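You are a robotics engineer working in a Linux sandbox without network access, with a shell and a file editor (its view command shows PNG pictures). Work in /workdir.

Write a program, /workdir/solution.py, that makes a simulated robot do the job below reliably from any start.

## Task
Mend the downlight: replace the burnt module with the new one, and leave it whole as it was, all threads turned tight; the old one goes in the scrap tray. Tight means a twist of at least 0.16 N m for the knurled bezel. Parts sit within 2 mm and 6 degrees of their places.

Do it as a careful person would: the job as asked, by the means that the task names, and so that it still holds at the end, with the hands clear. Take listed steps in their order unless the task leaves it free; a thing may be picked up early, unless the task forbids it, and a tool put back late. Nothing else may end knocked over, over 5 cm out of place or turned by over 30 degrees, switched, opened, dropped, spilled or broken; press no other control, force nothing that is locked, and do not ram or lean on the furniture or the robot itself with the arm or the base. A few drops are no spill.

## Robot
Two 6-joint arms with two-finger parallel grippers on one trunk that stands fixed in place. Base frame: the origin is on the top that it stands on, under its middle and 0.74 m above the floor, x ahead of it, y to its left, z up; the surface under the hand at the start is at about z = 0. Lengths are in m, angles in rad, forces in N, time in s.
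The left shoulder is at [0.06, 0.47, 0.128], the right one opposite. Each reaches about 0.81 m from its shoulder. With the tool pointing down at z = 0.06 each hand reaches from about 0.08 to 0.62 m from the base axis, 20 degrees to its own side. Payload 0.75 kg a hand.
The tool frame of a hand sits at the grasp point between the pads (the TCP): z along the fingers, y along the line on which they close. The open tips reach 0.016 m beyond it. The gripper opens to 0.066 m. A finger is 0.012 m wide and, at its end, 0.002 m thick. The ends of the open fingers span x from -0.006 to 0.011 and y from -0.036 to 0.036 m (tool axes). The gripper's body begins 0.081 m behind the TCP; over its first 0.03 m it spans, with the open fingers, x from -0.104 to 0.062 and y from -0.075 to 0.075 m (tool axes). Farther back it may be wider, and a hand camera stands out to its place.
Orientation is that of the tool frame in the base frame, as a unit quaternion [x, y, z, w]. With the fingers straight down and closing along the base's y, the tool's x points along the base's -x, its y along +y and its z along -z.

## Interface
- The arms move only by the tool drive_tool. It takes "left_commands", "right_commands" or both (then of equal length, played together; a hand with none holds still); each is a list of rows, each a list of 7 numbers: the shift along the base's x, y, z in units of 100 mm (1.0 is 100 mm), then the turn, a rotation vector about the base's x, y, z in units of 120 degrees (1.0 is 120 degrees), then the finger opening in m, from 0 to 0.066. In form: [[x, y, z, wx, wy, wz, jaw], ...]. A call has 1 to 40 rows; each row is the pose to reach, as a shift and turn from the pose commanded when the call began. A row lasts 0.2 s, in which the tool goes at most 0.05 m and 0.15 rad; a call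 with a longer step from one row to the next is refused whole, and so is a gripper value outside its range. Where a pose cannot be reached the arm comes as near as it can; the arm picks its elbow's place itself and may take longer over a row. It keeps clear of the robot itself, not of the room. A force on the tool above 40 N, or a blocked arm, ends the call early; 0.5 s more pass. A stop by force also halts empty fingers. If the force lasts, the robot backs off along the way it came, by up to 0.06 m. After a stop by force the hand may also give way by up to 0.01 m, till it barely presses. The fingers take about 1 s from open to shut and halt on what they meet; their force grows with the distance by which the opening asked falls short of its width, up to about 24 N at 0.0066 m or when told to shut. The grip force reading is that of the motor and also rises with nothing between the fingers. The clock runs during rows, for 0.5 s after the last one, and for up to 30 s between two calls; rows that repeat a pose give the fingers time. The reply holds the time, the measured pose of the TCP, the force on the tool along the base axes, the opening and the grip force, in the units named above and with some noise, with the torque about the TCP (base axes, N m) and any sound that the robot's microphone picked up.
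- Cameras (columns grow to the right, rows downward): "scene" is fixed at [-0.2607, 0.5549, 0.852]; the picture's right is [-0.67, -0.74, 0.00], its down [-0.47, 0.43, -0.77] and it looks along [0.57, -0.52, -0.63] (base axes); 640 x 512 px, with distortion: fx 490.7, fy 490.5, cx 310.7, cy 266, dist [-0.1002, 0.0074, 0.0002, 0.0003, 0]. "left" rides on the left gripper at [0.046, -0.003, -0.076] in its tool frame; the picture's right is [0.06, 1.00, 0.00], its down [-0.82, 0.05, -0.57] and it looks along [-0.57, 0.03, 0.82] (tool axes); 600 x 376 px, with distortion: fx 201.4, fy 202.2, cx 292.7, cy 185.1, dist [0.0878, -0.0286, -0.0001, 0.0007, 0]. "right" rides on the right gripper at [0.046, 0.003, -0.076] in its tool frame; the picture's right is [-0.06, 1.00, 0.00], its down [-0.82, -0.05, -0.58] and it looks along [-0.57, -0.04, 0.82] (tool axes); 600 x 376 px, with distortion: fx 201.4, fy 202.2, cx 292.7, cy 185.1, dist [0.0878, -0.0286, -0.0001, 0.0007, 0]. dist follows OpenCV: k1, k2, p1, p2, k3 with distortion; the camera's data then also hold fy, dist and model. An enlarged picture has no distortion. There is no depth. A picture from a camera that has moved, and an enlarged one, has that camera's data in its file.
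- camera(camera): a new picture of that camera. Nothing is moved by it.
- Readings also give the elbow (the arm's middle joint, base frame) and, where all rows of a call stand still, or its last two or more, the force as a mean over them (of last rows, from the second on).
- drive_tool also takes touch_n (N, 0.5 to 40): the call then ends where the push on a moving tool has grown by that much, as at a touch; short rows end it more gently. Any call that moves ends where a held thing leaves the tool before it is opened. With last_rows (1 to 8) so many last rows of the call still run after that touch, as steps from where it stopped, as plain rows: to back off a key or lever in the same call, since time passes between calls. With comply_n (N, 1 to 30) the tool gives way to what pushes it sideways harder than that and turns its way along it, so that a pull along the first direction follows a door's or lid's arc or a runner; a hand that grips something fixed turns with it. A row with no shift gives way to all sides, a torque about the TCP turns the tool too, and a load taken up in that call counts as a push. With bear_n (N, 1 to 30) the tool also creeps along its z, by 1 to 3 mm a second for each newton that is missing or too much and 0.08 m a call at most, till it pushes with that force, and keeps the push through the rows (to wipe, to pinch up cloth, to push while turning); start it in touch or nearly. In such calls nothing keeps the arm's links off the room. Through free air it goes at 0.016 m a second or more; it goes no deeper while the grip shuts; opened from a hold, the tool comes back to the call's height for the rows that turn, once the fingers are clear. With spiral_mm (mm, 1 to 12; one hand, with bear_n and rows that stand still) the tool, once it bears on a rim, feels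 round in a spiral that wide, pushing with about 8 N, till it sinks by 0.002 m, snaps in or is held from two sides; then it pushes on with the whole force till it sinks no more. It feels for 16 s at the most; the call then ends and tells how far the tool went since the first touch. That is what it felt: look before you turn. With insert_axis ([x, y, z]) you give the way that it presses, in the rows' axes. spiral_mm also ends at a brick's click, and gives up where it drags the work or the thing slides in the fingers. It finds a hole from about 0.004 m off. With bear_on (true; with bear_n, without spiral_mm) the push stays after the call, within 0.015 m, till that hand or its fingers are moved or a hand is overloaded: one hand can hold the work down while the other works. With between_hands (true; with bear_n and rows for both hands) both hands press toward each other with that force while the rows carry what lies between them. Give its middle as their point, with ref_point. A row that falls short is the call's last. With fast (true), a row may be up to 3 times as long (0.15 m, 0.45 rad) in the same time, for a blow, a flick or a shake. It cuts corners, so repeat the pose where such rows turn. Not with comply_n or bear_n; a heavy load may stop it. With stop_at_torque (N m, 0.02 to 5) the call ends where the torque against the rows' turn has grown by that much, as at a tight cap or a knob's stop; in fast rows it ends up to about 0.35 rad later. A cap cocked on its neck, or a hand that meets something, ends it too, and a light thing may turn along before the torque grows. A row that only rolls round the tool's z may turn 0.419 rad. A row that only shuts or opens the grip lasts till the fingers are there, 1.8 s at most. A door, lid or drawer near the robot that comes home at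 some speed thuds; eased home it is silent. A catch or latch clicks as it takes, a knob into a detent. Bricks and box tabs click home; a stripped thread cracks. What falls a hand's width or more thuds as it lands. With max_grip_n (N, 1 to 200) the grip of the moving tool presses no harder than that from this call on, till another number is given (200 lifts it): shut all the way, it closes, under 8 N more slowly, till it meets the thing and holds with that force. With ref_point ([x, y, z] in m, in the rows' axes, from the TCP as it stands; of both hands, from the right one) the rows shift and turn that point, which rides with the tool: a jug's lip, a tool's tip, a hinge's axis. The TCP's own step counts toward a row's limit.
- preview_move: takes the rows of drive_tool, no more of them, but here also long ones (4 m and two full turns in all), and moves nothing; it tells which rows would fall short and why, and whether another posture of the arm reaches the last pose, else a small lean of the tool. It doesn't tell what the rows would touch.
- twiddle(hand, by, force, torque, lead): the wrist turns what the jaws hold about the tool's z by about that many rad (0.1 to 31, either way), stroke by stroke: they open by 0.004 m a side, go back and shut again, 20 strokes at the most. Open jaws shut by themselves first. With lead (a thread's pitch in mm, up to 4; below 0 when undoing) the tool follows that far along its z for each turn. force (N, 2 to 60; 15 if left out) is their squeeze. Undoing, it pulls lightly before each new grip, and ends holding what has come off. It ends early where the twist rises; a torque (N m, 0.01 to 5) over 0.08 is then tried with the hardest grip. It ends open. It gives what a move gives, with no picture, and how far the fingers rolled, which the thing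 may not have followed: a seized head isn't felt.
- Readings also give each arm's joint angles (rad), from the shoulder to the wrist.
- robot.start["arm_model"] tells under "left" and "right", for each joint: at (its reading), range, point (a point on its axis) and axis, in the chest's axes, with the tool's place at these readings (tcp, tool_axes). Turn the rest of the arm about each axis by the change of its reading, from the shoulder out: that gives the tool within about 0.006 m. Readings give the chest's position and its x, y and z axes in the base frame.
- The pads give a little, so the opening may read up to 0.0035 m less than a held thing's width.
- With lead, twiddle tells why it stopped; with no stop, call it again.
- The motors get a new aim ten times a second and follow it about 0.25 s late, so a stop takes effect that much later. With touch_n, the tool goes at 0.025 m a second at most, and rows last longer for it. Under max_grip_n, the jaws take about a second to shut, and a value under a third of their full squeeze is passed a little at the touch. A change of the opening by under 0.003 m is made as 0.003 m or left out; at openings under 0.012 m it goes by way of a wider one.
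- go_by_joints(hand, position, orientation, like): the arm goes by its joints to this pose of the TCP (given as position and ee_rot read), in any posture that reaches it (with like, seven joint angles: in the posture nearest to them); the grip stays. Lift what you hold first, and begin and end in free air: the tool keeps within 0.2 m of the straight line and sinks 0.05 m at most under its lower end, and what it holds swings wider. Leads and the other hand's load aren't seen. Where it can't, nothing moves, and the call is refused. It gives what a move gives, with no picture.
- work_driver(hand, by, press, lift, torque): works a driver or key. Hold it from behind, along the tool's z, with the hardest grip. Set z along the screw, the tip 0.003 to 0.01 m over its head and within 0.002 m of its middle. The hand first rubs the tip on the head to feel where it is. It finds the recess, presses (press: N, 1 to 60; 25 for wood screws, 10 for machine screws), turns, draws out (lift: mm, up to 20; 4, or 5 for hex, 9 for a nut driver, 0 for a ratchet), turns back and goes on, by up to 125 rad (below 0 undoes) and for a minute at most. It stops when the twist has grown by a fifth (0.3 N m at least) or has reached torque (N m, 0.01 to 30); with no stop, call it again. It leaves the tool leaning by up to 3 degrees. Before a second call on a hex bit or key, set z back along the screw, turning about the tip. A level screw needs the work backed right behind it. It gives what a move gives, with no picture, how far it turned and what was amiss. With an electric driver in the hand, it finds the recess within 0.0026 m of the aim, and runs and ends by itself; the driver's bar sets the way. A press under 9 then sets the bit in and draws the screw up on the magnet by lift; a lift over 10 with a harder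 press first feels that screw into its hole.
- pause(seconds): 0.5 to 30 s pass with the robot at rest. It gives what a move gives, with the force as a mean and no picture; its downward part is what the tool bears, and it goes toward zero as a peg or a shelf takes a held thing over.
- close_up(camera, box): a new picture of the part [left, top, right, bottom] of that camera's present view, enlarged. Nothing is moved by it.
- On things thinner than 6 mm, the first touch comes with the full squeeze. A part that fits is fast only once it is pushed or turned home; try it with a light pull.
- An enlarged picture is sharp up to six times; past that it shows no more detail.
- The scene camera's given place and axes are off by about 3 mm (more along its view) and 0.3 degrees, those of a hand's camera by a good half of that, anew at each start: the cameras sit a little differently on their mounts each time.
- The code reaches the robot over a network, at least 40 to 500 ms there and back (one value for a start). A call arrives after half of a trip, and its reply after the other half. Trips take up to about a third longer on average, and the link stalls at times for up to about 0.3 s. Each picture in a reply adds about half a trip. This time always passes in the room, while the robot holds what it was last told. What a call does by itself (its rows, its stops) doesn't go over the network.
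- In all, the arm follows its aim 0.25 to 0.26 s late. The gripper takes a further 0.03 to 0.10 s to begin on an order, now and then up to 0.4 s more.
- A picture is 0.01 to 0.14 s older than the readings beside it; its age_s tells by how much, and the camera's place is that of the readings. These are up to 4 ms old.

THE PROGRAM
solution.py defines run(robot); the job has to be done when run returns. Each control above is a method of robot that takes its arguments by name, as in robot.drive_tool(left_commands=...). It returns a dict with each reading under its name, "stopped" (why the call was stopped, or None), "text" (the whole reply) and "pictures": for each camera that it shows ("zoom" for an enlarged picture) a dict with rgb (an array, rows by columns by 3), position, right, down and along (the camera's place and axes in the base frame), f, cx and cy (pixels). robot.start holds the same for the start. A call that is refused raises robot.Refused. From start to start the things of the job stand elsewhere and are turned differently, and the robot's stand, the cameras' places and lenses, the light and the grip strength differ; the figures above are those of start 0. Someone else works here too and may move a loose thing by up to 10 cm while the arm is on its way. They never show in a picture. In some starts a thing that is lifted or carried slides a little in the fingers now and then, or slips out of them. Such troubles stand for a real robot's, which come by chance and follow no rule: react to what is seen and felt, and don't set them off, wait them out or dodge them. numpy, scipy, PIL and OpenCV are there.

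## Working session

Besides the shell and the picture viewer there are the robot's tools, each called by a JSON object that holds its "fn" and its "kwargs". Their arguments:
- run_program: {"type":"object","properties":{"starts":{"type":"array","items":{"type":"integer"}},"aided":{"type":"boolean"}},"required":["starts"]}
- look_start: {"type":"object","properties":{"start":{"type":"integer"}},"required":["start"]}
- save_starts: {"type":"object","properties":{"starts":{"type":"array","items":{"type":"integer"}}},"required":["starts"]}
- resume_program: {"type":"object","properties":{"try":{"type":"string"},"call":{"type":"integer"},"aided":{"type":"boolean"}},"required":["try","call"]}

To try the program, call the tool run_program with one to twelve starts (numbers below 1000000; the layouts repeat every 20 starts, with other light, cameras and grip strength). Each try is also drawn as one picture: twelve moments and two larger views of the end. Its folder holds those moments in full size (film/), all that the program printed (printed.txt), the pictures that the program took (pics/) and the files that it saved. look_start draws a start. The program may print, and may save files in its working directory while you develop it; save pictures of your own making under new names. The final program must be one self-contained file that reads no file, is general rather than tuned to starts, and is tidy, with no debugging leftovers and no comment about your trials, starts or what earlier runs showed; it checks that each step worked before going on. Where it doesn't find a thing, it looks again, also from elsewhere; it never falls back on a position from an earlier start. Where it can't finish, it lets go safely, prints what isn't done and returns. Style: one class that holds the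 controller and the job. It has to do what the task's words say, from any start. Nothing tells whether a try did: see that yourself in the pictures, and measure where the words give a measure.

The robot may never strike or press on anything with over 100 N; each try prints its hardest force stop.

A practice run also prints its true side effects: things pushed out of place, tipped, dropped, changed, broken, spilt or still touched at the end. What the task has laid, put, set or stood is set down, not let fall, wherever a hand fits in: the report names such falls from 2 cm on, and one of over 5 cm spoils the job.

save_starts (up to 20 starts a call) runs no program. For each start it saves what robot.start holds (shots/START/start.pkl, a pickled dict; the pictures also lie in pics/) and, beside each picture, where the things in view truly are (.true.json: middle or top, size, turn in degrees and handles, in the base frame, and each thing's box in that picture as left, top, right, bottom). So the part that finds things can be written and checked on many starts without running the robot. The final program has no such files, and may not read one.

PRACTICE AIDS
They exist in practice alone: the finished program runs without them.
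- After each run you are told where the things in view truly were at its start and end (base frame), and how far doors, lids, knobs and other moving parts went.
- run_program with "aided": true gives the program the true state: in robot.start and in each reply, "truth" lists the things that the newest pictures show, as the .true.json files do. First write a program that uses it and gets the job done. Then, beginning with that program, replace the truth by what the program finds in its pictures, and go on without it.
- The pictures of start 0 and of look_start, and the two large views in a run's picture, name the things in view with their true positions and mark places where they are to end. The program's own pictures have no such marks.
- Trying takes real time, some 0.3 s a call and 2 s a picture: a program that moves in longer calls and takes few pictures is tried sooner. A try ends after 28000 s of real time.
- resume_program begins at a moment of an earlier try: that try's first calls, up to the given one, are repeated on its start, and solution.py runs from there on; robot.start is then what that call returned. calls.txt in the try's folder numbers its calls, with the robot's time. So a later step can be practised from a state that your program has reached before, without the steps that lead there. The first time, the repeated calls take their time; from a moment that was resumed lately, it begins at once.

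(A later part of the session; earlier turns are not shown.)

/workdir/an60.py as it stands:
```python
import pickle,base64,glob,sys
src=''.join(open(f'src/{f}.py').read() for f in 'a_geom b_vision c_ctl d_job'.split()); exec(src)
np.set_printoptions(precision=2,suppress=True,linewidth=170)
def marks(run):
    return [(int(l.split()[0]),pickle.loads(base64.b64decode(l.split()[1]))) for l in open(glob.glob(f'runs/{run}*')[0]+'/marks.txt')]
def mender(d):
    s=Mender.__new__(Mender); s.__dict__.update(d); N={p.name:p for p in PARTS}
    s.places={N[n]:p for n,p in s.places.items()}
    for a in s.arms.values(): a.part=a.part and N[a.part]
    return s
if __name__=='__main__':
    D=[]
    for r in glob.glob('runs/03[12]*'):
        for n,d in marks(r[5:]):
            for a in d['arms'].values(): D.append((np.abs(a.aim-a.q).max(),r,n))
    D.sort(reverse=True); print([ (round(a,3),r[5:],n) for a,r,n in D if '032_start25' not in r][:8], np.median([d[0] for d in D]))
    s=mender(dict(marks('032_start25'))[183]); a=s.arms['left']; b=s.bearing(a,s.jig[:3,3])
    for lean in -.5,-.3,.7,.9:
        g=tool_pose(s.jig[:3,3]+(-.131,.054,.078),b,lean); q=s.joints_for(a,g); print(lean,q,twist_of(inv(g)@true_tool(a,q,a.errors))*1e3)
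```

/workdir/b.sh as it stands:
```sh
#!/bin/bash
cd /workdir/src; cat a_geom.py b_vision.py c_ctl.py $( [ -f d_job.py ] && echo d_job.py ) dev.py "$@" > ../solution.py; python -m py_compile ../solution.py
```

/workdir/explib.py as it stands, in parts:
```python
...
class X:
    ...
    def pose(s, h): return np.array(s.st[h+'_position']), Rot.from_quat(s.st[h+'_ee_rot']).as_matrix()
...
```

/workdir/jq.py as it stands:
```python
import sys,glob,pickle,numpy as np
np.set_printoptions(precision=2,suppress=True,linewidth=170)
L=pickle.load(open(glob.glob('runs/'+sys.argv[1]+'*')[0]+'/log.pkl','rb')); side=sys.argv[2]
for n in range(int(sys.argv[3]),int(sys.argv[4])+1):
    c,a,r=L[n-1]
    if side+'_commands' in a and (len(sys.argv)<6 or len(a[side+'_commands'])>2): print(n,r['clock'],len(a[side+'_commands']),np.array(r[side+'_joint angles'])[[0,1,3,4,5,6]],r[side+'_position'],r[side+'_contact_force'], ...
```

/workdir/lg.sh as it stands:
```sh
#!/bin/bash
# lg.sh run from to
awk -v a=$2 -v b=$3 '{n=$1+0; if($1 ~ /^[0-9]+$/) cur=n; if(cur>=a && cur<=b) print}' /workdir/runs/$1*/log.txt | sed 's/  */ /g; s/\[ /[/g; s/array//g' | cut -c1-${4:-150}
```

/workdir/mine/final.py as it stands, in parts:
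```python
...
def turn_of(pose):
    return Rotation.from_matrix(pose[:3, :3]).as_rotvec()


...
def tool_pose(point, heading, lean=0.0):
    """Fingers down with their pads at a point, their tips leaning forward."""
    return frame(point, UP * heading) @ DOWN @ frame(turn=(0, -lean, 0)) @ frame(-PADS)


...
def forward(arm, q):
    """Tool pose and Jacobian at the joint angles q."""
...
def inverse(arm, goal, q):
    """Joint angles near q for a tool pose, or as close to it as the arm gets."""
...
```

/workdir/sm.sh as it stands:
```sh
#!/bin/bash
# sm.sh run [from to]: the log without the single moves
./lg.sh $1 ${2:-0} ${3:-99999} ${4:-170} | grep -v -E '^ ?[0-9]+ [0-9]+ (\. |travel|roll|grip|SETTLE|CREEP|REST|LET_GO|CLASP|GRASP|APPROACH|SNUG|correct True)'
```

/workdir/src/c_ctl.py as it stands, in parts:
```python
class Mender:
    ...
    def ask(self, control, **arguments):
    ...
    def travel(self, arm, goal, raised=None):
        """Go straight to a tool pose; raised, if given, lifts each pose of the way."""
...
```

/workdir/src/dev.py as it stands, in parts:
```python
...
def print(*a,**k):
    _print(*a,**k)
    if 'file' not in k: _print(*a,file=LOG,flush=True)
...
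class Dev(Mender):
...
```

```bash
cd /workdir; cat > src/x10.py <<'E'
def run(robot):
    s=Dev(robot); a=s.arms['left']
    def show(t,r=None):
        p=forward(a,a.q)[0]; c=forward(a,a.aim)[0]
        _print(t,'q',a.q,'pos',p[:3,3]*1e3,'aim-q',(c-p)[:3,3]*1e3,np.degrees(turn_of(c@inv(p))))
        if r: _print('    ',[l for l in r['text'].split('\n') if l and not l.startswith(('left','right','chest','clock'))],r['stopped'])
    def joints(pose):
        q=inverse(a,pose,a.q); like=np.insert(q*a.signs,2,0)
        r=s.ask('go_by_joints',hand='left',position=pose[:3,3].tolist(),orientation=Rotation.from_matrix(pose[:3,:3]).as_quat().tolist(),like=like.tolist())
        a.aim=q; show('joints',r); s.ask('pause',seconds=1); show('pause')
    show('start')
    home=tool_pose((.27,.47,.26),0); far=tool_pose((.55,.45,.2),0,.25)
    s.travel(a,home); show('home'); s.travel(a,far); show('far'); s.travel(a,home); show('home')
    joints(home); joints(far); joints(home)
    s.travel(a,far); show('far'); s.travel(a,home); show('home')
    r=s.ask('drive_tool',left_commands=[[.4*k,0,0,0,0,0,.066] for k in range(1,13)]); show('out',r)
    r=s.ask('drive_tool',left_commands=[[-.4*k,0,0,0,0,0,.066] for k in range(1,5)]); show('in 160',r)
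    joints(home); joints(far)
    r=s.ask('drive_tool',left_commands=[[-.1*k,0,0,0,0,0,.066] for k in range(1,10)],touch_n=.5); show('touch',r)
    s.ask('pause',seconds=2); show('pause')
    r=s.ask('drive_tool',left_commands=[[-.1,0,0,0,0,0,.066]]*3); show('-10',r)
    r=s.ask('drive_tool',left_commands=[[-.1,0,0,0,0,0,.066]]*3); show('-10',r)
    joints(home)
E
./b.sh x10.py
cat > an67.py <<'E'
from an60 import *
for r,side,lo in ('034_start40','right',300),('036_start74','left',250),('036_start76','left',430):
    print(r,[l[:60] for l in open(glob.glob('runs/'+r+'*')[0]+'/log.txt') if 'stopped in' in l and '>>' in l and 'torque' not in l])
    for n,d in marks(r):
        a=d['arms'][side]; p=forward(a,a.q)[0]; c=forward(a,a.aim)[0]
        if n>lo: print(n,a.q,(c-p)[:3,3]*1e3,np.degrees(turn_of(c@inv(p))))
E
python an67.py
```

```text
034_start40 ["315   490     >> ['stopped in row 1 (right hand): the held t"]
310 [ 1.57  0.37  2.08 -1.15  1.06  2.35] [-1.91  2.58 13.52] [ 1.42 -0.09  0.32]
315 [-0.03  0.16  2.21  0.65  1.07  0.78] [0. 0. 0.] [-0.  0.  0.]
325 [ 0.79  0.14  1.72  0.05  1.02 -0.05] [-0.58  4.92  4.63] [ 0.57 -1.35 -0.11]
327 [ 0.79  0.14  1.72  0.05  1.02 -0.05] [-0.58  4.92  4.63] [ 0.57 -1.35 -0.11]
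338 [ 0.34 -0.13  2.45  0.06  0.53 -0.05] [-1.89  2.15  0.79] [-0.24 -1.17 -0.65]
356 [ 0.81  0.11  1.74  0.04  1.   -0.02] [2.49 2.92 9.96] [ 0.88 -1.53 -0.59]
371 [ 1.31  0.91  0.93 -0.37  1.85 -0.65] [-0.28  6.06 14.61] [ 2.61 -1.59 -0.07]
386 [-0.17  0.21  2.13  0.78  1.35 -2.48] [2.38 1.26 5.18] [-0.08 -1.57 -0.72]
402 [ 0.8   0.15  2.23 -0.65  1.14 -0.74] [-2.52  2.6   1.7 ] [ 0.8  -1.63  0.43]
417 [-0.11  0.12  2.33  0.74  1.31 -2.61] [ 2.34 -0.25  2.47] [ 0.08 -1.27 -1.11]
427 [ 0.49 -0.33  2.64  0.04  0.54 -0.04] [-2.62  1.79 -0.4 ] [ 0.01 -0.93 -0.63]
446 [ 0.81  0.12  1.73  0.03  1.01 -0.02] [2.4  2.16 6.28] [ 0.65 -1.38 -0.63]
463 [ 0.99  0.03  2.19  0.04  0.64 -0.03] [0.15 1.59 5.74] [ 0.81 -1.25 -0.96]
495 [ 0.8   0.12  1.73  0.03  1.01 -0.02] [2.72 3.12 5.69] [ 0.3  -1.6  -0.48]
547 [0.8  0.28 1.5  0.06 1.3  0.01] [ 0.34 -1.11 20.65] [ 1.48 -2.19 -0.91]
036_start74 ["430   609   >> ['stopped in row 2 (left hand): the held thin"]
255 [-1.77  0.22  2.17  0.68  1.37 -2.51] [ 0.05 -7.01  8.55] [-1.61  0.34  0.22]
271 [-0.67  0.3   2.23 -0.87  1.31  2.59] [ 1.19 -2.38  6.24] [-1.15 -0.38  0.23]
299 [-0.98  0.54  1.1  -0.04  1.23 -0.01] [ 5.52 -3.21 12.53] [-1.66 -1.02  0.21]
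301 [-1.34  0.33  1.83  1.18  0.83 -1.89] [-2.12 -1.63  4.56] [-0.56 -0.57  0.11]
303 [-1.34  0.33  1.83  1.18  0.83 -1.89] [-2.12 -1.63  4.56] [-0.56 -0.57  0.11]
314 [-1.19 -0.14  2.48 -0.22  0.54  0.48] [-0.64 -2.7   4.14] [-0.81 -0.31 -0.22]
331 [-0.98  0.53  1.11 -0.05  1.21 -0.01] [ 6.16 -2.21 17.94] [-1.76 -1.41  0.15]
344 [-0.94  0.2   2.01 -0.05  0.65 -0.01] [ 2.09 -3.79 10.79] [-1.47 -1.02  0.22]
365 [-0.98  0.54  1.1  -0.05  1.23 -0.02] [-2.49 -3.73 20.82] [-2.15 -1.51  0.07]
380 [ 0.03 -0.53  1.9  -0.04  1.71  0.01] [2.41 0.96 6.61] [-0.14 -1.15  0.55]
399 [ 0.03 -0.54  1.9  -0.04  1.71  0.01] [2.21 0.26 5.41] [-0.14 -0.92  0.43]
427 [-1.2   0.21  1.94 -0.15  0.74  0.35] [ 0.23 -9.92 19.4 ] [-2.65 -0.99  0.23]
430 [-1.21  0.15  1.94 -0.13  0.75  0.26] [0. 0. 0.] [-0. -0. -0.]
440 [-0.98  0.55  1.08 -0.04  1.24 -0.02] [1.79 1.56 3.68] [-0.65 -0.15  0.78]
442 [-0.98  0.55  1.08 -0.04  1.24 -0.02] [1.79 1.56 3.68] [-0.65 -0.15  0.78]
457 [-1.29  0.82  1.04  0.09  1.95  0.19] [-0.53  0.62  3.78] [-0.81 -0.35  0.17]
471 [-1.8   0.07  2.29  0.87  1.2  -2.33] [-3.94  0.31  2.24] [-1.7   1.22 -0.37]
485 [-1.23 -0.14  2.4  -0.06  0.6  -0.01] [-0.04  3.5   0.13] [-0.37  0.05  0.38]
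519 [-0.98  0.54  1.1  -0.04  1.22 -0.02] [-2.38 -1.07  9.74] [-1.02 -0.57  0.35]
521 [-0.99  0.94  0.39 -0.05  1.81 -2.8 ] [0. 0. 0.] [-0. -0.  0.]
524 [-0.97  0.59  0.99 -0.05  1.35 -0.02] [0.9  0.29 2.51] [-3.11 -3.04 -0.42]
588 [-0.98  0.93  0.45 -0.05  1.79 -0.  ] [0. 0. 0.] [0. 0. 0.]
036_start76 ["455   563   >> ['stops so far: 1, the hardest at 40 N', 'sto", "512   652   >> ['stops so far: 2, the hardest at 41 N', 'sto"]
451 [-0.99  0.54  1.09 -0.02  1.23 -0.  ] [-10.54  -0.     2.67] [-0.33  0.24 -0.47]
453 [-1.    0.99  0.3   0.01  1.92 -1.98] [0. 0. 0.] [ 0.  0. -0.]
455 [-1.01  1.04  0.3   0.02  2.02 -1.98] [0. 0. 0.] [ 0. -0. -0.]
480 [-0.96  0.63  0.95 -0.1   1.44  0.02] [-1.2   6.55 -4.63] [-1.45 -5.98  0.43]
481 [-0.99  0.92  0.41 -0.02  1.78 -0.  ] [0. 0. 0.] [-0.  0.  0.]
484 [-0.99  0.55  1.12 -0.02  1.22 -0.01] [1.97 2.67 9.13] [-0.48 -0.39 -0.46]
486 [-0.99  0.98  0.3  -0.04  1.89  2.79] [0. 0. 0.] [-0. -0.  0.]
489 [-1.    0.59  1.02 -0.01  1.31  0.  ] [-2.21  0.15 12.25] [-3.66 -1.33  0.91]
512 [-0.94  0.85  0.69  0.04  1.66  1.12] [0. 0. 0.] [ 0. -0.  0.]
520 [-1.    0.57  1.04  0.01  1.27 -0.02] [3.25 3.58 6.27] [-2.42  0.43  0.77]
522 [-0.98  0.94  0.39 -0.07  1.82 -2.78] [0. 0. 0.] [ 0. -0. -0.]
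525 [-0.98  0.6   0.98 -0.04  1.36  0.01] [-6.92 -3.26  0.14] [-3.17 -3.58 -1.29]
526 [-0.99  0.89  0.45 -0.02  1.76 -0.  ] [0. 0. 0.] [-0.  0.  0.]
529 [-1.    0.55  1.1  -0.02  1.23  0.  ] [4.43 4.   9.31] [-0.77 -0.65 -0.01]
531 [-0.99  0.96  0.33 -0.01  1.87 -2.78] [0. 0. 0.] [0. 0. 0.]
534 [-0.99  0.58  1.04 -0.03  1.3  -0.  ] [-0.93  1.02 10.45] [-2.75 -2.53 -1.03]
589 [-0.99  0.98  0.3  -0.04  1.9  -0.01] [ 0.66 -4.13 13.53] [-3.02 -2.86 -1.75]
```

{"fn": "run_program", "kwargs": {"starts": [32]}}

```text
start 32: the program ran to its end; ended at 46 s after 23 calls; force stops 0; side effects: none; picture: runs/037_start32/film.png
truly, at the start (base frame, m): new module middle [0.142, -0.062, 0.008], turned -130.0 degrees; frosted lens middle [0.367, 0.0, 0.091], turned -90.0 degrees; knurled bezel middle [0.367, 0.0, 0.074], turned -90.0 degrees; scrap tray top [0.357, 0.285, 0.004], turned -87.0 degrees; scrap tray middle [0.357, 0.285, 0.018], turned -87.0 degrees; leaflet middle [0.618, 0.061, 0.133], turned -93.0 degrees
truly, at the end (base frame, m): new module middle [0.142, -0.062, 0.008], turned -130.0 degrees; frosted lens middle [0.367, 0.0, 0.091], turned -90.0 degrees; knurled bezel middle [0.367, 0.0, 0.074], turned -90.0 degrees; scrap tray top [0.357, 0.285, 0.004], turned -87.0 degrees; scrap tray middle [0.357, 0.285, 0.018], turned -87.0 degrees; leaflet middle [0.618, 0.061, 0.133], turned -93.0 degrees
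.01  1.34 -0.04] pos [543.1 452.9 201.7] aim-q [ 3.93 -2.9   9.93] [ 0.01 -1.58 -0.11]
     [] None
pause q [-0.04  0.28  1.3   0.01  1.34 -0.04] pos [543.9 452.9 202.2] aim-q [ 3.13 -2.9   9.43] [ 0.01 -1.58 -0.11]
joints q [-0.   -0.47  1.88 -0.    1.74 -0.  ] pos [272.2 469.5 269.1] aim-q [-2.2  0.5  2.9] [ 0.   -0.69 -0.11]
     [] None
pause q [-0.   -0.47  1.89 -0.    1.74 -0.  ] pos [271.6 469.6 268.6] aim-q [-1.6  0.4  3.4] [ 0.   -0.8  -0.11]
far q [-0.05  0.28  1.29  0.01  1.34 -0.05] pos [546.8 448.7 204.8] aim-q [ 5.13 -2.64 10.23] [-0.08 -1.81  0.02]
home q [-0.   -0.49  1.87 -0.    1.74  0.  ] pos [270.  469.  276.7] aim-q [-2.45  1.7   2.37] [ 0.   -0.66 -0.04]
out q [ 0.    0.75  0.3  -0.    2.13  0.  ] pos [561.48 469.6  254.79] aim-q [-293.92    1.1    24.28] [ 0.12 -4.   -0.04]
     [] None
in 160 q [ 0.01 -0.05  1.49 -0.    1.7   0.01] pos [401.9 471.1 269. ] aim-q [-134.35   -0.4    10.07] [ 0.12 -1.81 -0.04]
     [] None
joints q [ 0.01 -0.47  1.89  0.    1.74  0.01] pos [272.  471.3 268.9] aim-q [-2.  -1.3  3.1] [-0.   -0.57  0.  ]
     [] None
pause q [ 0.01 -0.47  1.89  0.    1.74  0.01] pos [271.2 471.4 268.2] aim-q [-1.2 -1.4  3.8] [ 0.   -0.69  0.11]
joints q [-0.04  0.28  1.3   0.01  1.35 -0.04] pos [543.3 452.4 202.1] aim-q [ 3.73 -2.4   9.53] [ 0.03 -1.92 -0.23]
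     [] None
pause q [-0.04  0.28  1.29  0.01  1.35 -0.04] pos [544.2 452.1 202.1] aim-q [ 2.83 -2.1   9.53] [ 0.03 -1.81 -0.23]
touch q [-0.04  0.28  1.31  0.01  1.34 -0.05] pos [543.  452.1 199.5] aim-q [ 4.03 -2.1  12.13] [-0.07 -1.92 -0.36]
     ["stopped in row 2 (left hand): the force on the tool changed by as much as was asked; the commanded pose now lies on the row's line, as far along as the tool got"] stopped in row 2 (left hand): the force on the tool changed by as much as was asked; the commanded pose now lies on the row's line, as far along as the tool got
pause q [-0.04  0.28  1.3   0.01  1.34 -0.05] pos [543.6 451.8 200. ] aim-q [ 3.43 -1.8  11.63] [-0.07 -1.81 -0.36]
-10 q [-0.04  0.26  1.34  0.01  1.33 -0.05] pos [536.4 451.9 196.3] aim-q [10.63 -1.9  15.33] [-0.09 -2.28 -0.24]
     [] None
-10 q [-0.04  0.23  1.39  0.01  1.31 -0.05] pos [526.7 451.8 196.4] aim-q [20.33 -1.8  15.23] [-0.09 -2.26 -0.24]
     [] None
joints q [-0.   -0.47  1.89  0.    1.73 -0.01] pos [272.1 469.6 269. ] aim-q [-2.1  0.4  3. ] [-0.23 -0.34 -0.11]
     [] None
pause q [-0.   -0.47  1.89  0.    1.73 -0.  ] pos [271.3 469.5 268.6] aim-q [-1.3  0.5  3.4] [-0.11 -0.46 -0.11]
```

```bash
cd /workdir; python jq.py 036_start77 left 472 482; cat runs/037_start32/calls.txt | cut -c1-100 | sed -n 3,12p; echo; ./sm.sh 036_start35 1380 1470 | cut -c1-170 | grep -v "REVIEW\|FIND\|None" | head -30; echo;  ./sm.sh 036_start79 150 420 | cut -c1-170 | grep -v "REVIEW\|FIND" | head -70
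```

```text
474 597.6 1 [ 1.61  0.41  1.86 -1.44  0.72  1.97] [0.1715, -0.0425, 0.0792] [-0.5, 0.9, -1.8] 
475 606.3 39 [ 1.59  1.16  0.39 -0.71  1.96 -1.29] [0.172, -0.0587, 0.0571] [-0.8, -0.6, 0.3] 
476 607.5 3 [ 1.58  1.15  0.37 -0.7   1.9  -1.24] [0.1742, -0.073, 0.0626] [-0.1, -4.8, -0.6] 
478 609.0 1 [ 1.58  1.17  0.36 -0.71  1.97 -1.31] [0.1728, -0.0586, 0.062] [0.3, 4.0, -0.2] 
480 611.3 1 [ 1.58  1.19  0.29 -0.73  2.01 -1.34] [0.1741, -0.0583, 0.0681] [0.6, 2.5, 0.9] 
481 612.2 1 [ 1.58  1.21  0.28 -0.74  2.05 -1.37] [0.1742, -0.0517, 0.0644] [-0.3, 3.1, 2.0] 
482 613.0 1 [ 1.58  1.22  0.23 -0.75  2.06 -1.38] [0.1736, -0.0538, 0.0715] [-0.4, 1.8, -0.2] 
3 9.7 s drive_tool
4 10.7 s go_by_joints
5 12.4 s pause
6 14.2 s go_by_joints
7 16.0 s pause
8 17.8 s go_by_joints
9 19.5 s pause
10 22.3 s drive_tool
11 25.0 s drive_tool
12 27.5 s drive_tool

1384 1871 sight left [306. 4. 0.] ['new ', 'refl'] share 0.74 score 120 new module at [0.28 -0.17 59.9 ] tilt 0.3 yaw -90.1
1386 1878 scan scene reflector
1391 1886 scan right reflector
1393 1886 sight right [215.71 -28.57 0. ] ['refl'] share 0.51 score 41 reflector at [211.39 -31.94 4.64] tilt 175.7 yaw -179.9
1393 1886 ==== step {'beze': [200, 99, 26, 0], 'burn': [292, 292, 11, 0], 'lens': [180, 1, 7, 0], 'new ': [306, 4, 68, 0], 'refl': [211, -32, 11, 176]}
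1393 1886 TAKE reflector
Trouble: the left arm does not get where it is sent.
1395 1898 ==== recover {'beze': [200, 99, 26, 0], 'burn': [292, 292, 11, 0], 'lens': [180, 1, 7, 0], 'new ': [306, 4, 68, 0], 'refl': [211, -32, 11, 176]}
1404 1911 sight left [306. 4. 0.] ['new '] share 0.77 score 129 new module at [0.01 0.05 59.95] tilt 0.3 yaw 89.8
1404 1911 ==== step {'beze': [200, 99, 26, 0], 'burn': [292, 292, 11, 0], 'lens': [180, 1, 7, 0], 'refl': [211, -32, 11, 176], 'new ': [306, 4, 68, 0]}
1404 1911 TAKE reflector
1407 1920 ==== step {'beze': [200, 99, 26, 0], 'burn': [292, 292, 11, 0], 'lens': [180, 1, 7, 0], 'new ': [306, 4, 68, 0]}
1407 1920 scan scene reflector
1411 1920 scan left reflector
1415 1920 scan right reflector
1422 1938 sight left [306. 4. 0.] ['new ', 'refl'] share 0.75 score 121 new module at [0.29 -0.23 60.2 ] tilt 0.2 yaw 89.9
1423 1944 scan scene reflector
1428 1951 scan right reflector
1432 1951 sight right [380.62 14.38 0. ] ['refl'] share 0.53 score 47 reflector at [365.22 22.87 17.26] tilt 174.6 yaw -179.9
1432 1951 ==== step {'beze': [200, 99, 26, 0], 'burn': [292, 292, 11, 0], 'lens': [180, 1, 7, 0], 'new ': [306, 4, 68, 0], 'refl': [365, 23, 11, 175]}
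1432 1951 TAKE reflector
Trouble: the left arm does not get where it is sent.
1435 1966 ==== recover {'beze': [200, 99, 26, 0], 'burn': [292, 292, 11, 0], 'lens': [180, 1, 7, 0], 'new ': [306, 4, 68, 0], 'refl': [365, 23, 11, 175]}
Trouble: the left arm does not get where it is sent.
1462 1992 ==== recover {'beze': [200, 99, 26, 0], 'burn': [292, 292, 11, 0], 'lens': [180, 1, 7, 0], 'new ': [306, 4, 68, 0], 'refl': [365, 23, 11, 175]}
1466 2001 sight left [306. 4. 0.] ['new '] share 0.77 score 128 new module at [0.22 -0.26 59.9 ] tilt 0.2 yaw 89.8
1466 2001 ==== step {'beze': [200, 99, 26, 0], 'burn': [292, 292, 11, 0], 'lens': [180, 1, 7, 0], 'refl': [365, 23, 11, 175], 'new ': [306, 4, 67, 0]}
1466 2001 TAKE reflector
Trouble: the left arm does not get where it is sent.
1468 2009 ==== recover {'beze': [200, 99, 26, 0], 'burn': [292, 292, 11, 0], 'lens': [180, 1, 7, 0], 'refl': [365, 23, 11, 175], 'new ': [306, 4, 67, 0]}

150 247 sight right [342.54 -39.02 84.59] ['burn', 'refl', 'lens', 'refl'] share 0.88 score 192 reflector with its lens at [-0.82 -1.55 70.55] tilt 1.1 yaw -0.0
166 270 inspect reflector with its lens at [0.1 -0.22 88.04] tilt 1.8 yaw 0.2 d [-0.23 1.17 0.33] 2.9
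166 270 ==== step {'burn': [344, -38, 68, 0], 'new ': [153, -214, 8, 0], 'beze': [245, -84, 26, 0]}
167 270 SET_DOWN right [230. 20. 0.]
170 275 inspect reflector with its lens at [229.4 20.37 15.61] tilt 0.4 yaw 88.7 d [-1.26 0.59 -0.06] 0.1
181 285 sight right [230.05 18.3 13.58] ['refl', 'lens', 'refl'] share 0.86 score 181 reflector with its lens at [229.11 19.88 0.65] tilt 0.3 yaw 0.0
181 285 ==== step {'burn': [344, -38, 68, 0], 'new ': [153, -214, 8, 0], 'beze': [245, -84, 26, 0], 'refl': [229, 20, 9, 0], 'lens': [229, 20, 20, 0]}
181 285 TAKE burnt module
184 290 sight right [344. -38. 67.5] ['burn'] share 0.86 score 143 burnt module at [-0.37 -0.1 59.9 ] tilt 0.9 yaw -180.0
195 300 inspect burnt module at [0.95 0.78 80.75] tilt 0.8 yaw 179.7 d [-0.81 -0.02 -0.11] 0.2
195 300 ==== step {'new ': [153, -214, 8, 0], 'beze': [245, -84, 26, 0], 'refl': [229, 20, 9, 0], 'lens': [229, 20, 20, 0]}
FAULT tumble burnt module [-75. -59. 92.]
Trouble: dropped.
198 306 ==== recover {'new ': [153, -214, 8, 0], 'beze': [245, -84, 26, 0], 'refl': [229, 20, 9, 0], 'lens': [229, 20, 20, 0]}
206 315 sight right [344. -38. 0.] ['burn'] None
208 319 sight right [344. -38. 0.] ['burn'] None
210 325 sight right [344. -38. 0.] ['burn'] None
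210 325 ==== step {'new ': [153, -214, 8, 0], 'beze': [245, -84, 26, 0], 'refl': [229, 20, 9, 0], 'lens': [229, 20, 20, 0]}
210 325 scan scene burnt module
211 325 scan left burnt module
213 325 sight left [270. 145. 0.] ['burn'] None
214 325 sight left [280. 290. 0.] ['burn'] None
215 325 sight left [266.67 231.67 0. ] ['burn'] None
215 325 scan right burnt module
218 334 sight right [344. -38. 0.] ['burn'] None
220 338 sight right [344. -38. 0.] ['burn'] None
222 344 sight right [344. -38. 0.] ['burn'] None
224 350 scan scene burnt module
226 350 sight scene [292.5 -120. 0. ] ['burn'] share 0.81 score 129 burnt module at [299.93 -109.13 -1.16] tilt 0.2 yaw 0.0
226 350 ==== step {'new ': [153, -214, 8, 0], 'beze': [245, -84, 26, 0], 'refl': [229, 20, 9, 0], 'lens': [229, 20, 20, 0], 'burn': [300, -109, 8, 0]}
226 350 TAKE burnt module
229 356 sight right [299.93 -109.13 7.59] ['burn'] None
229 356 ==== step {'new ': [153, -214, 8, 0], 'beze': [245, -84, 26, 0], 'refl': [229, 20, 9, 0], 'lens': [229, 20, 20, 0]}
229 356 scan scene burnt module
231 356 sight scene [287.5 -120. 0. ] ['burn'] share 0.80 score 127 burnt module at [299.79 -109.33 -0.85] tilt 0.3 yaw -180.0
231 356 ==== step {'new ': [153, -214, 8, 0], 'beze': [245, -84, 26, 0], 'refl': [229, 20, 9, 0], 'lens': [229, 20, 20, 0], 'burn': [300, -109, 8, 0]}
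231 356 TAKE burnt module
235 368 sight right [299.79 -109.33 7.59] ['burn'] None
235 368 ==== step {'new ': [153, -214, 8, 0], 'beze': [245, -84, 26, 0], 'refl': [229, 20, 9, 0], 'lens': [229, 20, 20, 0]}
235 368 scan scene burnt module
236 368 scan left burnt module
238 368 sight left [270. 145. 0.] ['burn'] None
239 368 sight left [280. 290. 0.] ['burn'] None
240 368 sight left [265. 227.5 0. ] ['burn'] None
240 368 scan right burnt module
242 368 sight right [105. -165. 0.] ['burn'] share 0.52 score 48 burnt module at [112.21 -164.49 -0.49] tilt 0.2 yaw -0.0
242 368 ==== step {'new ': [153, -214, 8, 0], 'beze': [245, -84, 26, 0], 'refl': [229, 20, 9, 0], 'lens': [229, 20, 20, 0], 'burn': [112, -164, 8, 0]}
242 368 TAKE burnt module
245 382 sight right [112.21 -164.49 7.57] ['burn'] share 0.59 score 67 burnt module at [115.13 -180.17 0.17] tilt 1.4 yaw 180.0
247 385 sight right [115.13 -180.17 8.16] ['burn'] share 0.56 score 59 burnt module at [116.93 -180.35 -0.11] tilt 1.5 yaw 180.0
255 394 inspect burnt module at [114.96 -179.51 11.46] tilt 1.6 yaw -179.9 d [-1.31 0.27 -0.33] 0.1
255 394 ==== step {'new ': [153, -214, 8, 0], 'beze': [245, -84, 26, 0], 'refl': [229, 20, 9, 0], 'lens': [229, 20, 20, 0]}
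FAULT tumble burnt module [-90. -26. 82.]
Trouble: dropped.
260 403 ==== recover {'new ': [153, -214, 8, 0], 'beze': [245, -84, 26, 0], 'refl': [229, 20, 9, 0], 'lens': [229, 20, 20, 0]}
268 413 sight right [344. -38. 0.] ['burn'] None
270 416 sight right [344. -38. 0.] ['burn'] None
272 422 sight right [344. -38. 0.] ['burn'] None
272 422 ==== step {'new ': [153, -214, 8, 0], 'beze': [245, -84, 26, 0], 'refl': [229, 20, 9, 0], 'lens': [229, 20, 20, 0]}
272 422 scan scene burnt module
273 422 scan left burnt module
275 422 sight left [270. 145. 0.] ['burn'] None
276 422 sight left [280. 290. 0.] ['burn'] None
277 422 sight left [266. 231. 0.] ['burn'] None
277 422 scan right burnt module
280 432 sight right [344. -38. 0.] ['burn'] None
282 435 sight right [344. -38. 0.] ['burn'] None
284 441 sight right [344. -38. 0.] ['burn'] None
286 447 scan scene burnt module
288 447 sight scene [290. -120. 0.] ['burn'] share 0.79 score 123 burnt module at [300.16 -109. -1.77] tilt 0.5 yaw 0.0
```

```bash
cd /workdir; ./sm.sh 036_start40 230 520 | cut -c1-170 | grep -v "REVIEW\|FIND" | head -90
```

```text
244 365 sight right [366.67 -145.33 0. ] ['new '] share 0.81 score 142 new module at [-0.09 -0.63 60.08] tilt 0.1 yaw -90.0
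244 365 ==== step {'beze': [237, -155, 26, 0], 'lens': [291, -53, 7, 180], 'refl': [244, -112, 23, 90], 'burn': [362, 143, 11, 0], 'new ': [367, -146, 68, 0]}
244 365 TAKE reflector
246 369 sight right [243.74 -111.59 22.54] ['refl'] share 0.90 score 135 reflector at [239.07 -107.44 0.15] tilt 90.2 yaw -103.9
258 383 inspect reflector at [240.04 -108.01 11.36] tilt 91.2 yaw -100.2 d [1.14 -0.01 -0.93] 0.3
258 383 ==== step {'beze': [237, -155, 26, 0], 'lens': [291, -53, 7, 180], 'burn': [362, 143, 11, 0], 'new ': [367, -146, 68, 0]}
FAULT tumble reflector [-55. 69. 91.]
Trouble: dropped.
262 391 ==== recover {'beze': [237, -155, 26, 0], 'lens': [291, -53, 7, 180], 'burn': [362, 143, 11, 0], 'new ': [367, -146, 68, 0]}
271 402 sight right [366.67 -145.33 0. ] ['new ', 'refl'] share 0.78 score 131 new module at [-0.11 -0.53 60.05] tilt 0.1 yaw -90.0
271 402 ==== step {'beze': [237, -155, 26, 0], 'lens': [291, -53, 7, 180], 'burn': [362, 143, 11, 0], 'new ': [367, -146, 68, 0]}
271 402 scan scene reflector
273 402 sight scene [291.25 -135. 0. ] ['refl'] share 0.90 score 136 reflector at [283.62 -130.24 -5.42] tilt 0.2 yaw -0.0
273 402 ==== step {'beze': [237, -155, 26, 0], 'lens': [291, -53, 7, 180], 'burn': [362, 143, 11, 0], 'new ': [367, -146, 68, 0], 'refl': [284, -130, 9, 0]}
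273 402 TAKE reflector
276 408 sight right [283.62 -130.24 9.09] ['refl'] share 0.73 score 121 reflector at [278.49 -125.45 -0.23] tilt 0.1 yaw -180.0
280 414 sight right [278.49 -125.45 8.82] ['refl'] share 0.94 score 160 reflector at [278.43 -125.29 -0.31] tilt 0.3 yaw -0.0
294 430 inspect reflector at [283.94 -128.61 11.48] tilt 1.2 yaw -0.4 d [4.3 -3.45 0.31] 1.2
294 430 ==== step {'beze': [237, -155, 26, 0], 'lens': [291, -53, 7, 180], 'burn': [362, 143, 11, 0], 'new ': [367, -146, 68, 0]}
295 430 SET_DOWN right [340. -360. 0.]
309 450 sight right [340.08 -359.53 7.86] ['refl'] share 0.88 score 145 reflector at [339.82 -360.37 -0.76] tilt 0.4 yaw 0.0
309 450 ==== step {'beze': [237, -155, 26, 0], 'lens': [291, -53, 7, 180], 'burn': [362, 143, 11, 0], 'new ': [367, -146, 68, 0], 'refl': [340, -360, 9, 0]}
309 450 TAKE reflector
312 454 sight right [339.69 -360.31 9. ] ['refl'] share 0.92 score 164 reflector at [339.55 -360.58 -0.77] tilt 0.3 yaw 0.0
321 464 inspect reflector at [339.3 -360.54 11.9 ] tilt 0.2 yaw -0.3 d [-0.16 0.06 -0. ] 0.3
321 464 ==== step {'beze': [237, -155, 26, 0], 'lens': [291, -53, 7, 180], 'burn': [362, 143, 11, 0], 'new ': [367, -146, 68, 0]}
321 464 SEAT right
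324 470 inspect reflector at [-0.66 -2.35 90.72] tilt 0.7 yaw 25.8 d [0.17 -0.29 -0.66] 0.1
338 485 sight right [366.67 -145.33 0. ] ['new ', 'refl'] share 0.81 score 149 reflector at [-0.21 -0.82 70.89] tilt 0.1 yaw 0.0
338 485 ==== step {'beze': [237, -155, 26, 0], 'lens': [291, -53, 7, 180], 'burn': [362, 143, 11, 0], 'new ': [367, -146, 68, 0], 'refl': [366, -146, 80, 0]}
338 485 TAKE lens
341 491 sight right [291.42 -53.28 6.59] ['lens'] share 0.90 score 121 lens at [286.69 -49.58 -0.45] tilt 179.4 yaw 180.0
345 501 sight right [286.68 -49.6 6.5 ] ['lens'] share 0.91 score 124 lens at [288.19 -49.12 -0.01] tilt 179.1 yaw 180.0
357 515 inspect lens at [287.99 -48.65 10.6 ] tilt 178.5 yaw 180.0 d [0.27 0.75 -0.67] 1.4
357 515 ==== step {'beze': [237, -155, 26, 0], 'burn': [362, 143, 11, 0], 'new ': [367, -146, 68, 0], 'refl': [366, -146, 80, 0]}
358 515 SET_DOWN right [340. -360. 0.]
374 541 sight right [339.83 -359.59 21.13] ['lens'] share 0.84 score 110 lens at [340.75 -359.91 -0.3 ] tilt 89.9 yaw 125.9
374 541 ==== step {'beze': [237, -155, 26, 0], 'burn': [362, 143, 11, 0], 'new ': [367, -146, 68, 0], 'refl': [366, -146, 80, 0], 'lens': [341, -360, 23, 90]}
374 541 TAKE lens
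378 552 sight right [340.75 -359.91 22.5 ] ['lens'] share 0.85 score 87 lens at [340.4 -358.75 -0.27] tilt 90.2 yaw -94.2
Trouble: the fingers meet something on their way to the lens.
381 557 ==== recover {'beze': [237, -155, 26, 0], 'burn': [362, 143, 11, 0], 'new ': [367, -146, 68, 0], 'refl': [366, -146, 80, 0]}
390 570 sight right [366.67 -145.33 0. ] ['new ', 'refl', 'lens', 'refl'] share 0.82 score 145 new module at [-0.31 0.25 59.73] tilt 0.2 yaw -89.5
390 570 ==== step {'beze': [237, -155, 26, 0], 'burn': [362, 143, 11, 0], 'new ': [366, -145, 67, 0]}
390 570 scan scene reflector
392 570 sight scene [348.95 -367.89 0. ] ['refl', 'lens', 'refl'] share 0.85 score 156 lens at [344.05 -360.61 -3.52] tilt 89.8 yaw 35.9
392 570 ==== step {'beze': [237, -155, 26, 0], 'burn': [362, 143, 11, 0], 'new ': [366, -145, 67, 0], 'lens': [344, -361, 23, 90]}
392 570 scan scene reflector
394 570 sight scene [381.67 -240. 0. ] ['refl'] None
395 570 sight scene [-5.71 -180.71 0. ] ['refl'] None
396 570 sight scene [5. -125. 0.] ['refl'] None
396 570 scan left reflector
398 570 sight left [420. 5. 0.] ['refl'] None
399 570 sight left [440. -75. 0.] ['refl'] None
400 570 sight left [387.73 345. 0. ] ['refl'] None
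400 570 scan right reflector
402 570 sight right [370.83 5.83 0. ] ['refl'] None
403 570 sight right [330. 150. 0.] ['refl'] None
404 570 sight right [327.5 35. 0. ] ['refl'] None
406 588 sight right [366.67 -145.33 0. ] ['new ', 'refl'] share 0.82 score 142 new module at [-0.09 0.54 60.06] tilt 0.1 yaw -89.5
407 593 scan scene reflector
409 593 sight scene [386.67 -251.67 0. ] ['refl'] share 0.72 score 87 reflector at [373.36 -202.21 17.3 ] tilt 89.3 yaw -104.9
409 593 ==== step {'beze': [237, -155, 26, 0], 'burn': [362, 143, 11, 0], 'lens': [344, -361, 23, 90], 'new ': [367, -145, 68, 0], 'refl': [373, -202, 23, 89]}
409 593 TAKE reflector
412 600 sight right [373.36 -202.21 22.61] ['refl'] None
412 600 ==== step {'beze': [237, -155, 26, 0], 'burn': [362, 143, 11, 0], 'lens': [344, -361, 23, 90], 'new ': [367, -145, 68, 0]}
412 600 scan scene reflector
414 600 sight scene [373.12 -323.12 0. ] ['refl'] None
415 600 sight scene [390. -250. 0.] ['refl'] share 0.75 score 92 reflector at [372.95 -202.07 17.58] tilt 89.3 yaw -104.7
415 600 ==== step {'beze': [237, -155, 26, 0], 'burn': [362, 143, 11, 0], 'lens': [344, -361, 23, 90], 'new ': [367, -145, 68, 0], 'refl': [373, -202, 23, 89]}
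415 600 TAKE reflector
419 616 sight right [372.95 -202.07 22.61] ['refl'] None
419 616 ==== step {'beze': [237, -155, 26, 0], 'burn': [362, 143, 11, 0], 'lens': [344, -361, 23, 90], 'new ': [367, -145, 68, 0]}
419 616 scan scene reflector
421 616 sight scene [398. -340. 0.] ['refl'] None
422 616 sight scene [385. -245.71 0. ] ['refl'] share 0.68 score 84 reflector at [375.88 -206.7 13.34] tilt 89.3 yaw -104.5
422 616 ==== step {'beze': [237, -155, 26, 0], 'burn': [362, 143, 11, 0], 'lens': [344, -361, 23, 90], 'new ': [367, -145, 68, 0], 'refl': [376, -207, 23, 89]}
422 616 TAKE reflector
426 631 sight right [375.88 -206.7 22.6 ] ['refl'] None
426 631 ==== step {'beze': [237, -155, 26, 0], 'burn': [362, 143, 11, 0], 'lens': [344, -361, 23, 90], 'new ': [367, -145, 68, 0]}
426 631 scan scene reflector
428 631 sight scene [378.57 -331.43 0. ] ['refl'] None
429 631 sight scene [387.5 -252.5 0. ] ['refl'] share 0.75 score 93 reflector at [373.12 -201.98 17.53] tilt 89.3 yaw -104.9
429 631 ==== step {'beze': [237, -155, 26, 0], 'burn': [362, 143, 11, 0], 'lens': [344, -361, 23, 90], 'new ': [367, -145, 68, 0], 'refl': [373, -202, 23, 89]}
429 631 TAKE reflector
433 646 sight right [373.12 -201.98 22.61] ['refl'] None
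433 646 ==== step {'beze': [237, -155, 26, 0], 'burn': [362, 143, 11, 0], 'lens': [344, -361, 23, 90], 'new ': [367, -145, 68, 0]}
433 646 scan scene reflector
435 646 sight scene [398. -340. 0.] ['refl'] None
436 646 sight scene [385.83 -245. 0. ] ['refl'] share 0.71 score 89 reflector at [375.61 -206.11 13.86] tilt 89.5 yaw -104.7
```

```bash
cd /workdir; ls; wc -l src/*; cat src/a_geom.py
```

```text
__pycache__
an1.py
an2.py
an20.py
an21.py
an22.py
an23.py
an24.py
an25.py
an26.py
an27.py
an28.py
an29.py
an3.py
an30.py
an31.py
an32.py
an33.py
an4.py
an40.py
an41.py
an42.py
an43.py
an44.py
an45.py
an46.py
an47.py
an48.py
an5.py
an50.py
an51.py
an52.py
an53.py
an6.py
an60.py
an61.py
an62.py
an63.py
an64.py
an65.py
an66.py
an67.py
an7.py
an8.py
b.sh
ba.py
ba1.py
ba2.py
const0.py
ctl.py
ctl2.py
ctl3.py
e1.py
e10.py
e11.py
e2.py
e3.py
e4.py
e5.py
e6.py
e7.py
e8.py
e9.py
ed.py
explib.py
fin.sh
head.py
jq.py
kin.py
lg.sh
lib.py
lint.py
mine
mont.py
p1.py
p2.py
p3.py
p4.py
p5.py
pics
runs
shots
show.py
sm.sh
solution.py
src
src_old1
src_old2
src_old3
src_old4
src_old5
src_old6
src_old7
start0
t1.py
t2.py
t3.py
t42.sh
vis.py
   169 src/a_geom.py
   544 src/b_vision.py
   436 src/c_ctl.py
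   431 src/d_job.py
    70 src/dev.py
     1 src/mark.py
    21 src/x1.py
    23 src/x10.py
    28 src/x2.py
    26 src/x3.py
     8 src/x4.py
    19 src/x5.py
    18 src/x6.py
     4 src/x7.py
    49 src/x8.py
    23 src/x9.py
     4 src/z_run.py
  1874 total
"""Mend a downlight: swap its burnt module for the new one and screw it together again."""
from collections import namedtuple
from functools import partial
from itertools import islice
from operator import itemgetter
from types import SimpleNamespace

import cv2
import numpy as np
from numpy.linalg import inv, norm
from scipy.spatial.transform import Rotation

UP = np.array([0.0, 0.0, 1.0])
LEVEL = np.array([1.0, 1.0, 0.0])
DOWN = np.diag([-1.0, 1.0, -1.0, 1.0])
OPEN = 0.066
PADS = np.array([0.0, 0.0, 0.012])  # the place in the tool's frame where parts are held
HOVER = 0.06  # how far a hand stands back from a part to look at it
LEAN = 0.25  # of the fingers, as a rule
LEANS = -0.72, 0.98  # beyond these the gripper's body meets the bench
REACH = 0.575  # level, from the shoulder
JOINTS = [0, 1, 3, 4, 5, 6]
MIRROR = np.array([-1.0, 1, 1, -1, 1, -1])  # makes the left joints count like the right ones
PLAY = np.array([5.5, 10.0, 8.5, 2.0, 2.5, 7.0]) / 1e3  # how far each joint trails its aim
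LOWEST, HIGHEST = np.array([(-3, 3), (-1.8, 1.2), (0.3, 3.1), (-3, 3), (-1.8, 2.19), (-np.inf, np.inf)]).T
ROLL_LIMIT = 2.8
TIGHT_HEIGHT = 0.0485  # of the bezel's foot
TIGHT_TWIST = 0.16
TRAY_FLOOR = 0.004
MOST_STEPS, MOST_TROUBLES = 100, 12

# Spread of the arm's errors: joint offsets, give under gravity, camera mount, foot of the arm.
ARM_ERRORS = np.r_[[0.035] * 6, 0, 0.02, 0.01, 0, 0.01, 0, [0.002] * 3, [0.004] * 3, 0.008, 0.008, 0.004]


# ---------------------------------------------------------------- geometry

def frame(shift=(0, 0, 0), turn=(0, 0, 0)):
    pose = np.eye(4)
    pose[:3, :3] = cv2.Rodrigues(np.array(turn, float))[0]
    pose[:3, 3] = shift
    return pose


def pose_of(position, axes):
    return frame(position, Rotation.from_matrix(np.array(axes, float).T).as_rotvec())


def turn_of(pose):
    return Rotation.from_matrix(pose[:3, :3]).as_rotvec()


def twist_of(pose):
    return np.r_[pose[:3, 3], turn_of(pose)]


def place(pose, points):
    return np.asarray(points, float) @ pose[:3, :3].T + pose[:3, 3]


def shifted(pose, by):
    return frame(by) @ pose


def unit(v):
    return v / (norm(v, axis=-1, keepdims=True) + 1e-12)


def wrap(angle, period=2 * np.pi):
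    return (angle + period / 2) % period - period / 2


def yaw_of(pose):
    return np.arctan2(pose[1, 0], pose[0, 0])


def heading_of(tool):
    """The way a hand faces: at right angles to the line on which it closes."""
    return np.arctan2(-tool[0, 1], tool[1, 1])


def tilt_of(pose):
    return np.arccos(np.clip(pose[2, 2], -1, 1))


def swing(a, b):
    """The shortest turn that takes direction a to direction b."""
    axis = np.cross(a, b)
    return unit(axis) * np.arctan2(norm(axis), a @ b)


def tool_pose(point, heading, lean=0.0):
    """Fingers down with their pads at a point, their tips leaning forward."""
    return frame(point, UP * heading) @ DOWN @ frame(turn=(0, -lean, 0)) @ frame(-PADS)


def lean_of(up):
    """How far a tool leans forward, given the direction in its frame that points up."""
    return np.arctan2(-up[0], -up[2])


def apart(a, b):
    """The level distance between points."""
    return norm((a - b)[..., :2], axis=-1)


def likeness(a, b):
    """One for equal poses; it fades over a few centimetres or half a radian."""
    return np.exp(-np.square(twist_of(inv(a) @ b) / np.repeat([0.03, 0.6], 3)).sum())


def ramp(x, low, high):
    return np.clip((x - low) / (high - low), 0, 1)


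# ---------------------------------------------------------------- kinematics

def forward(arm, q):
    """Tool pose and Jacobian at the joint angles q."""
    pose, axes, points = np.eye(4), [], []
    for axis, point, angle in zip(arm.axes, arm.points, q - arm.zero):
        axes.append(pose[:3, :3] @ axis)
        points.append(place(pose, point))
        link = frame(turn=axis * angle)
        link[:3, 3] = point - link[:3, :3] @ point
        pose = pose @ link
    pose = pose @ arm.tool
    axes = np.array(axes)
    return pose, np.vstack([np.cross(axes, pose[:3, 3] - points).T, axes.T])


def inverse(arm, goal, q):
    """Joint angles near q for a tool pose, or as close to it as the arm gets."""
    q = np.array(q, float)
    for _ in range(25):
        pose, jac = forward(arm, q)
        error = np.r_[goal[:3, 3] - pose[:3, 3], turn_of(goal @ inv(pose))]
        if np.abs(error).max() < 1e-5:
            break
        downhill = jac.T @ error
        jac *= np.where(downhill < 0, q > LOWEST, q < HIGHEST)
        step = np.linalg.solve(jac.T @ jac + (1e-5 + 0.02 * error @ error) * np.eye(6), jac.T @ error)
        q = np.clip(q + step * min(1, 0.4 / (np.abs(step).max() + 1e-9)), LOWEST, HIGHEST)
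    return q


def is_easy(q):
    """Whether joint angles keep clear of their limits, with the wrist well bent."""
    within = (LOWEST + 0.1 < q).all() and (q < HIGHEST - 0.1).all()
    return within and q[4] > 0.4 and abs(q[3]) < 1.9 and abs(q[5]) < ROLL_LIMIT


def short_steps(arm, start, end):
    """The step between two sets of joint angles, cut into pieces that fit into a row."""
    step = twist_of(inv(forward(arm, start)[0]) @ forward(arm, end)[0])
    turn_limit = 0.41 if np.array_equal(start[:5], end[:5]) else 0.14
    stops = np.linspace(start, end, int(max(norm(step[:3]) / 0.046, norm(step[3:]) / turn_limit)) + 2)
    return [end] if len(stops) == 2 else [q for a, b in zip(stops, stops[1:]) for q in short_steps(arm, a, b)]


def true_tool(arm, q, errors):
    """Where the tool really is when the joints read q."""
    lever = forward(arm, q)[1][2]
    return shifted(forward(arm, q + errors[:6] + errors[6:12] * lever)[0], errors[18:])


def true_camera(arm, q, errors):
    return true_tool(arm, q, errors) @ frame(errors[12:15], errors[15:18]) @ arm.mount
```

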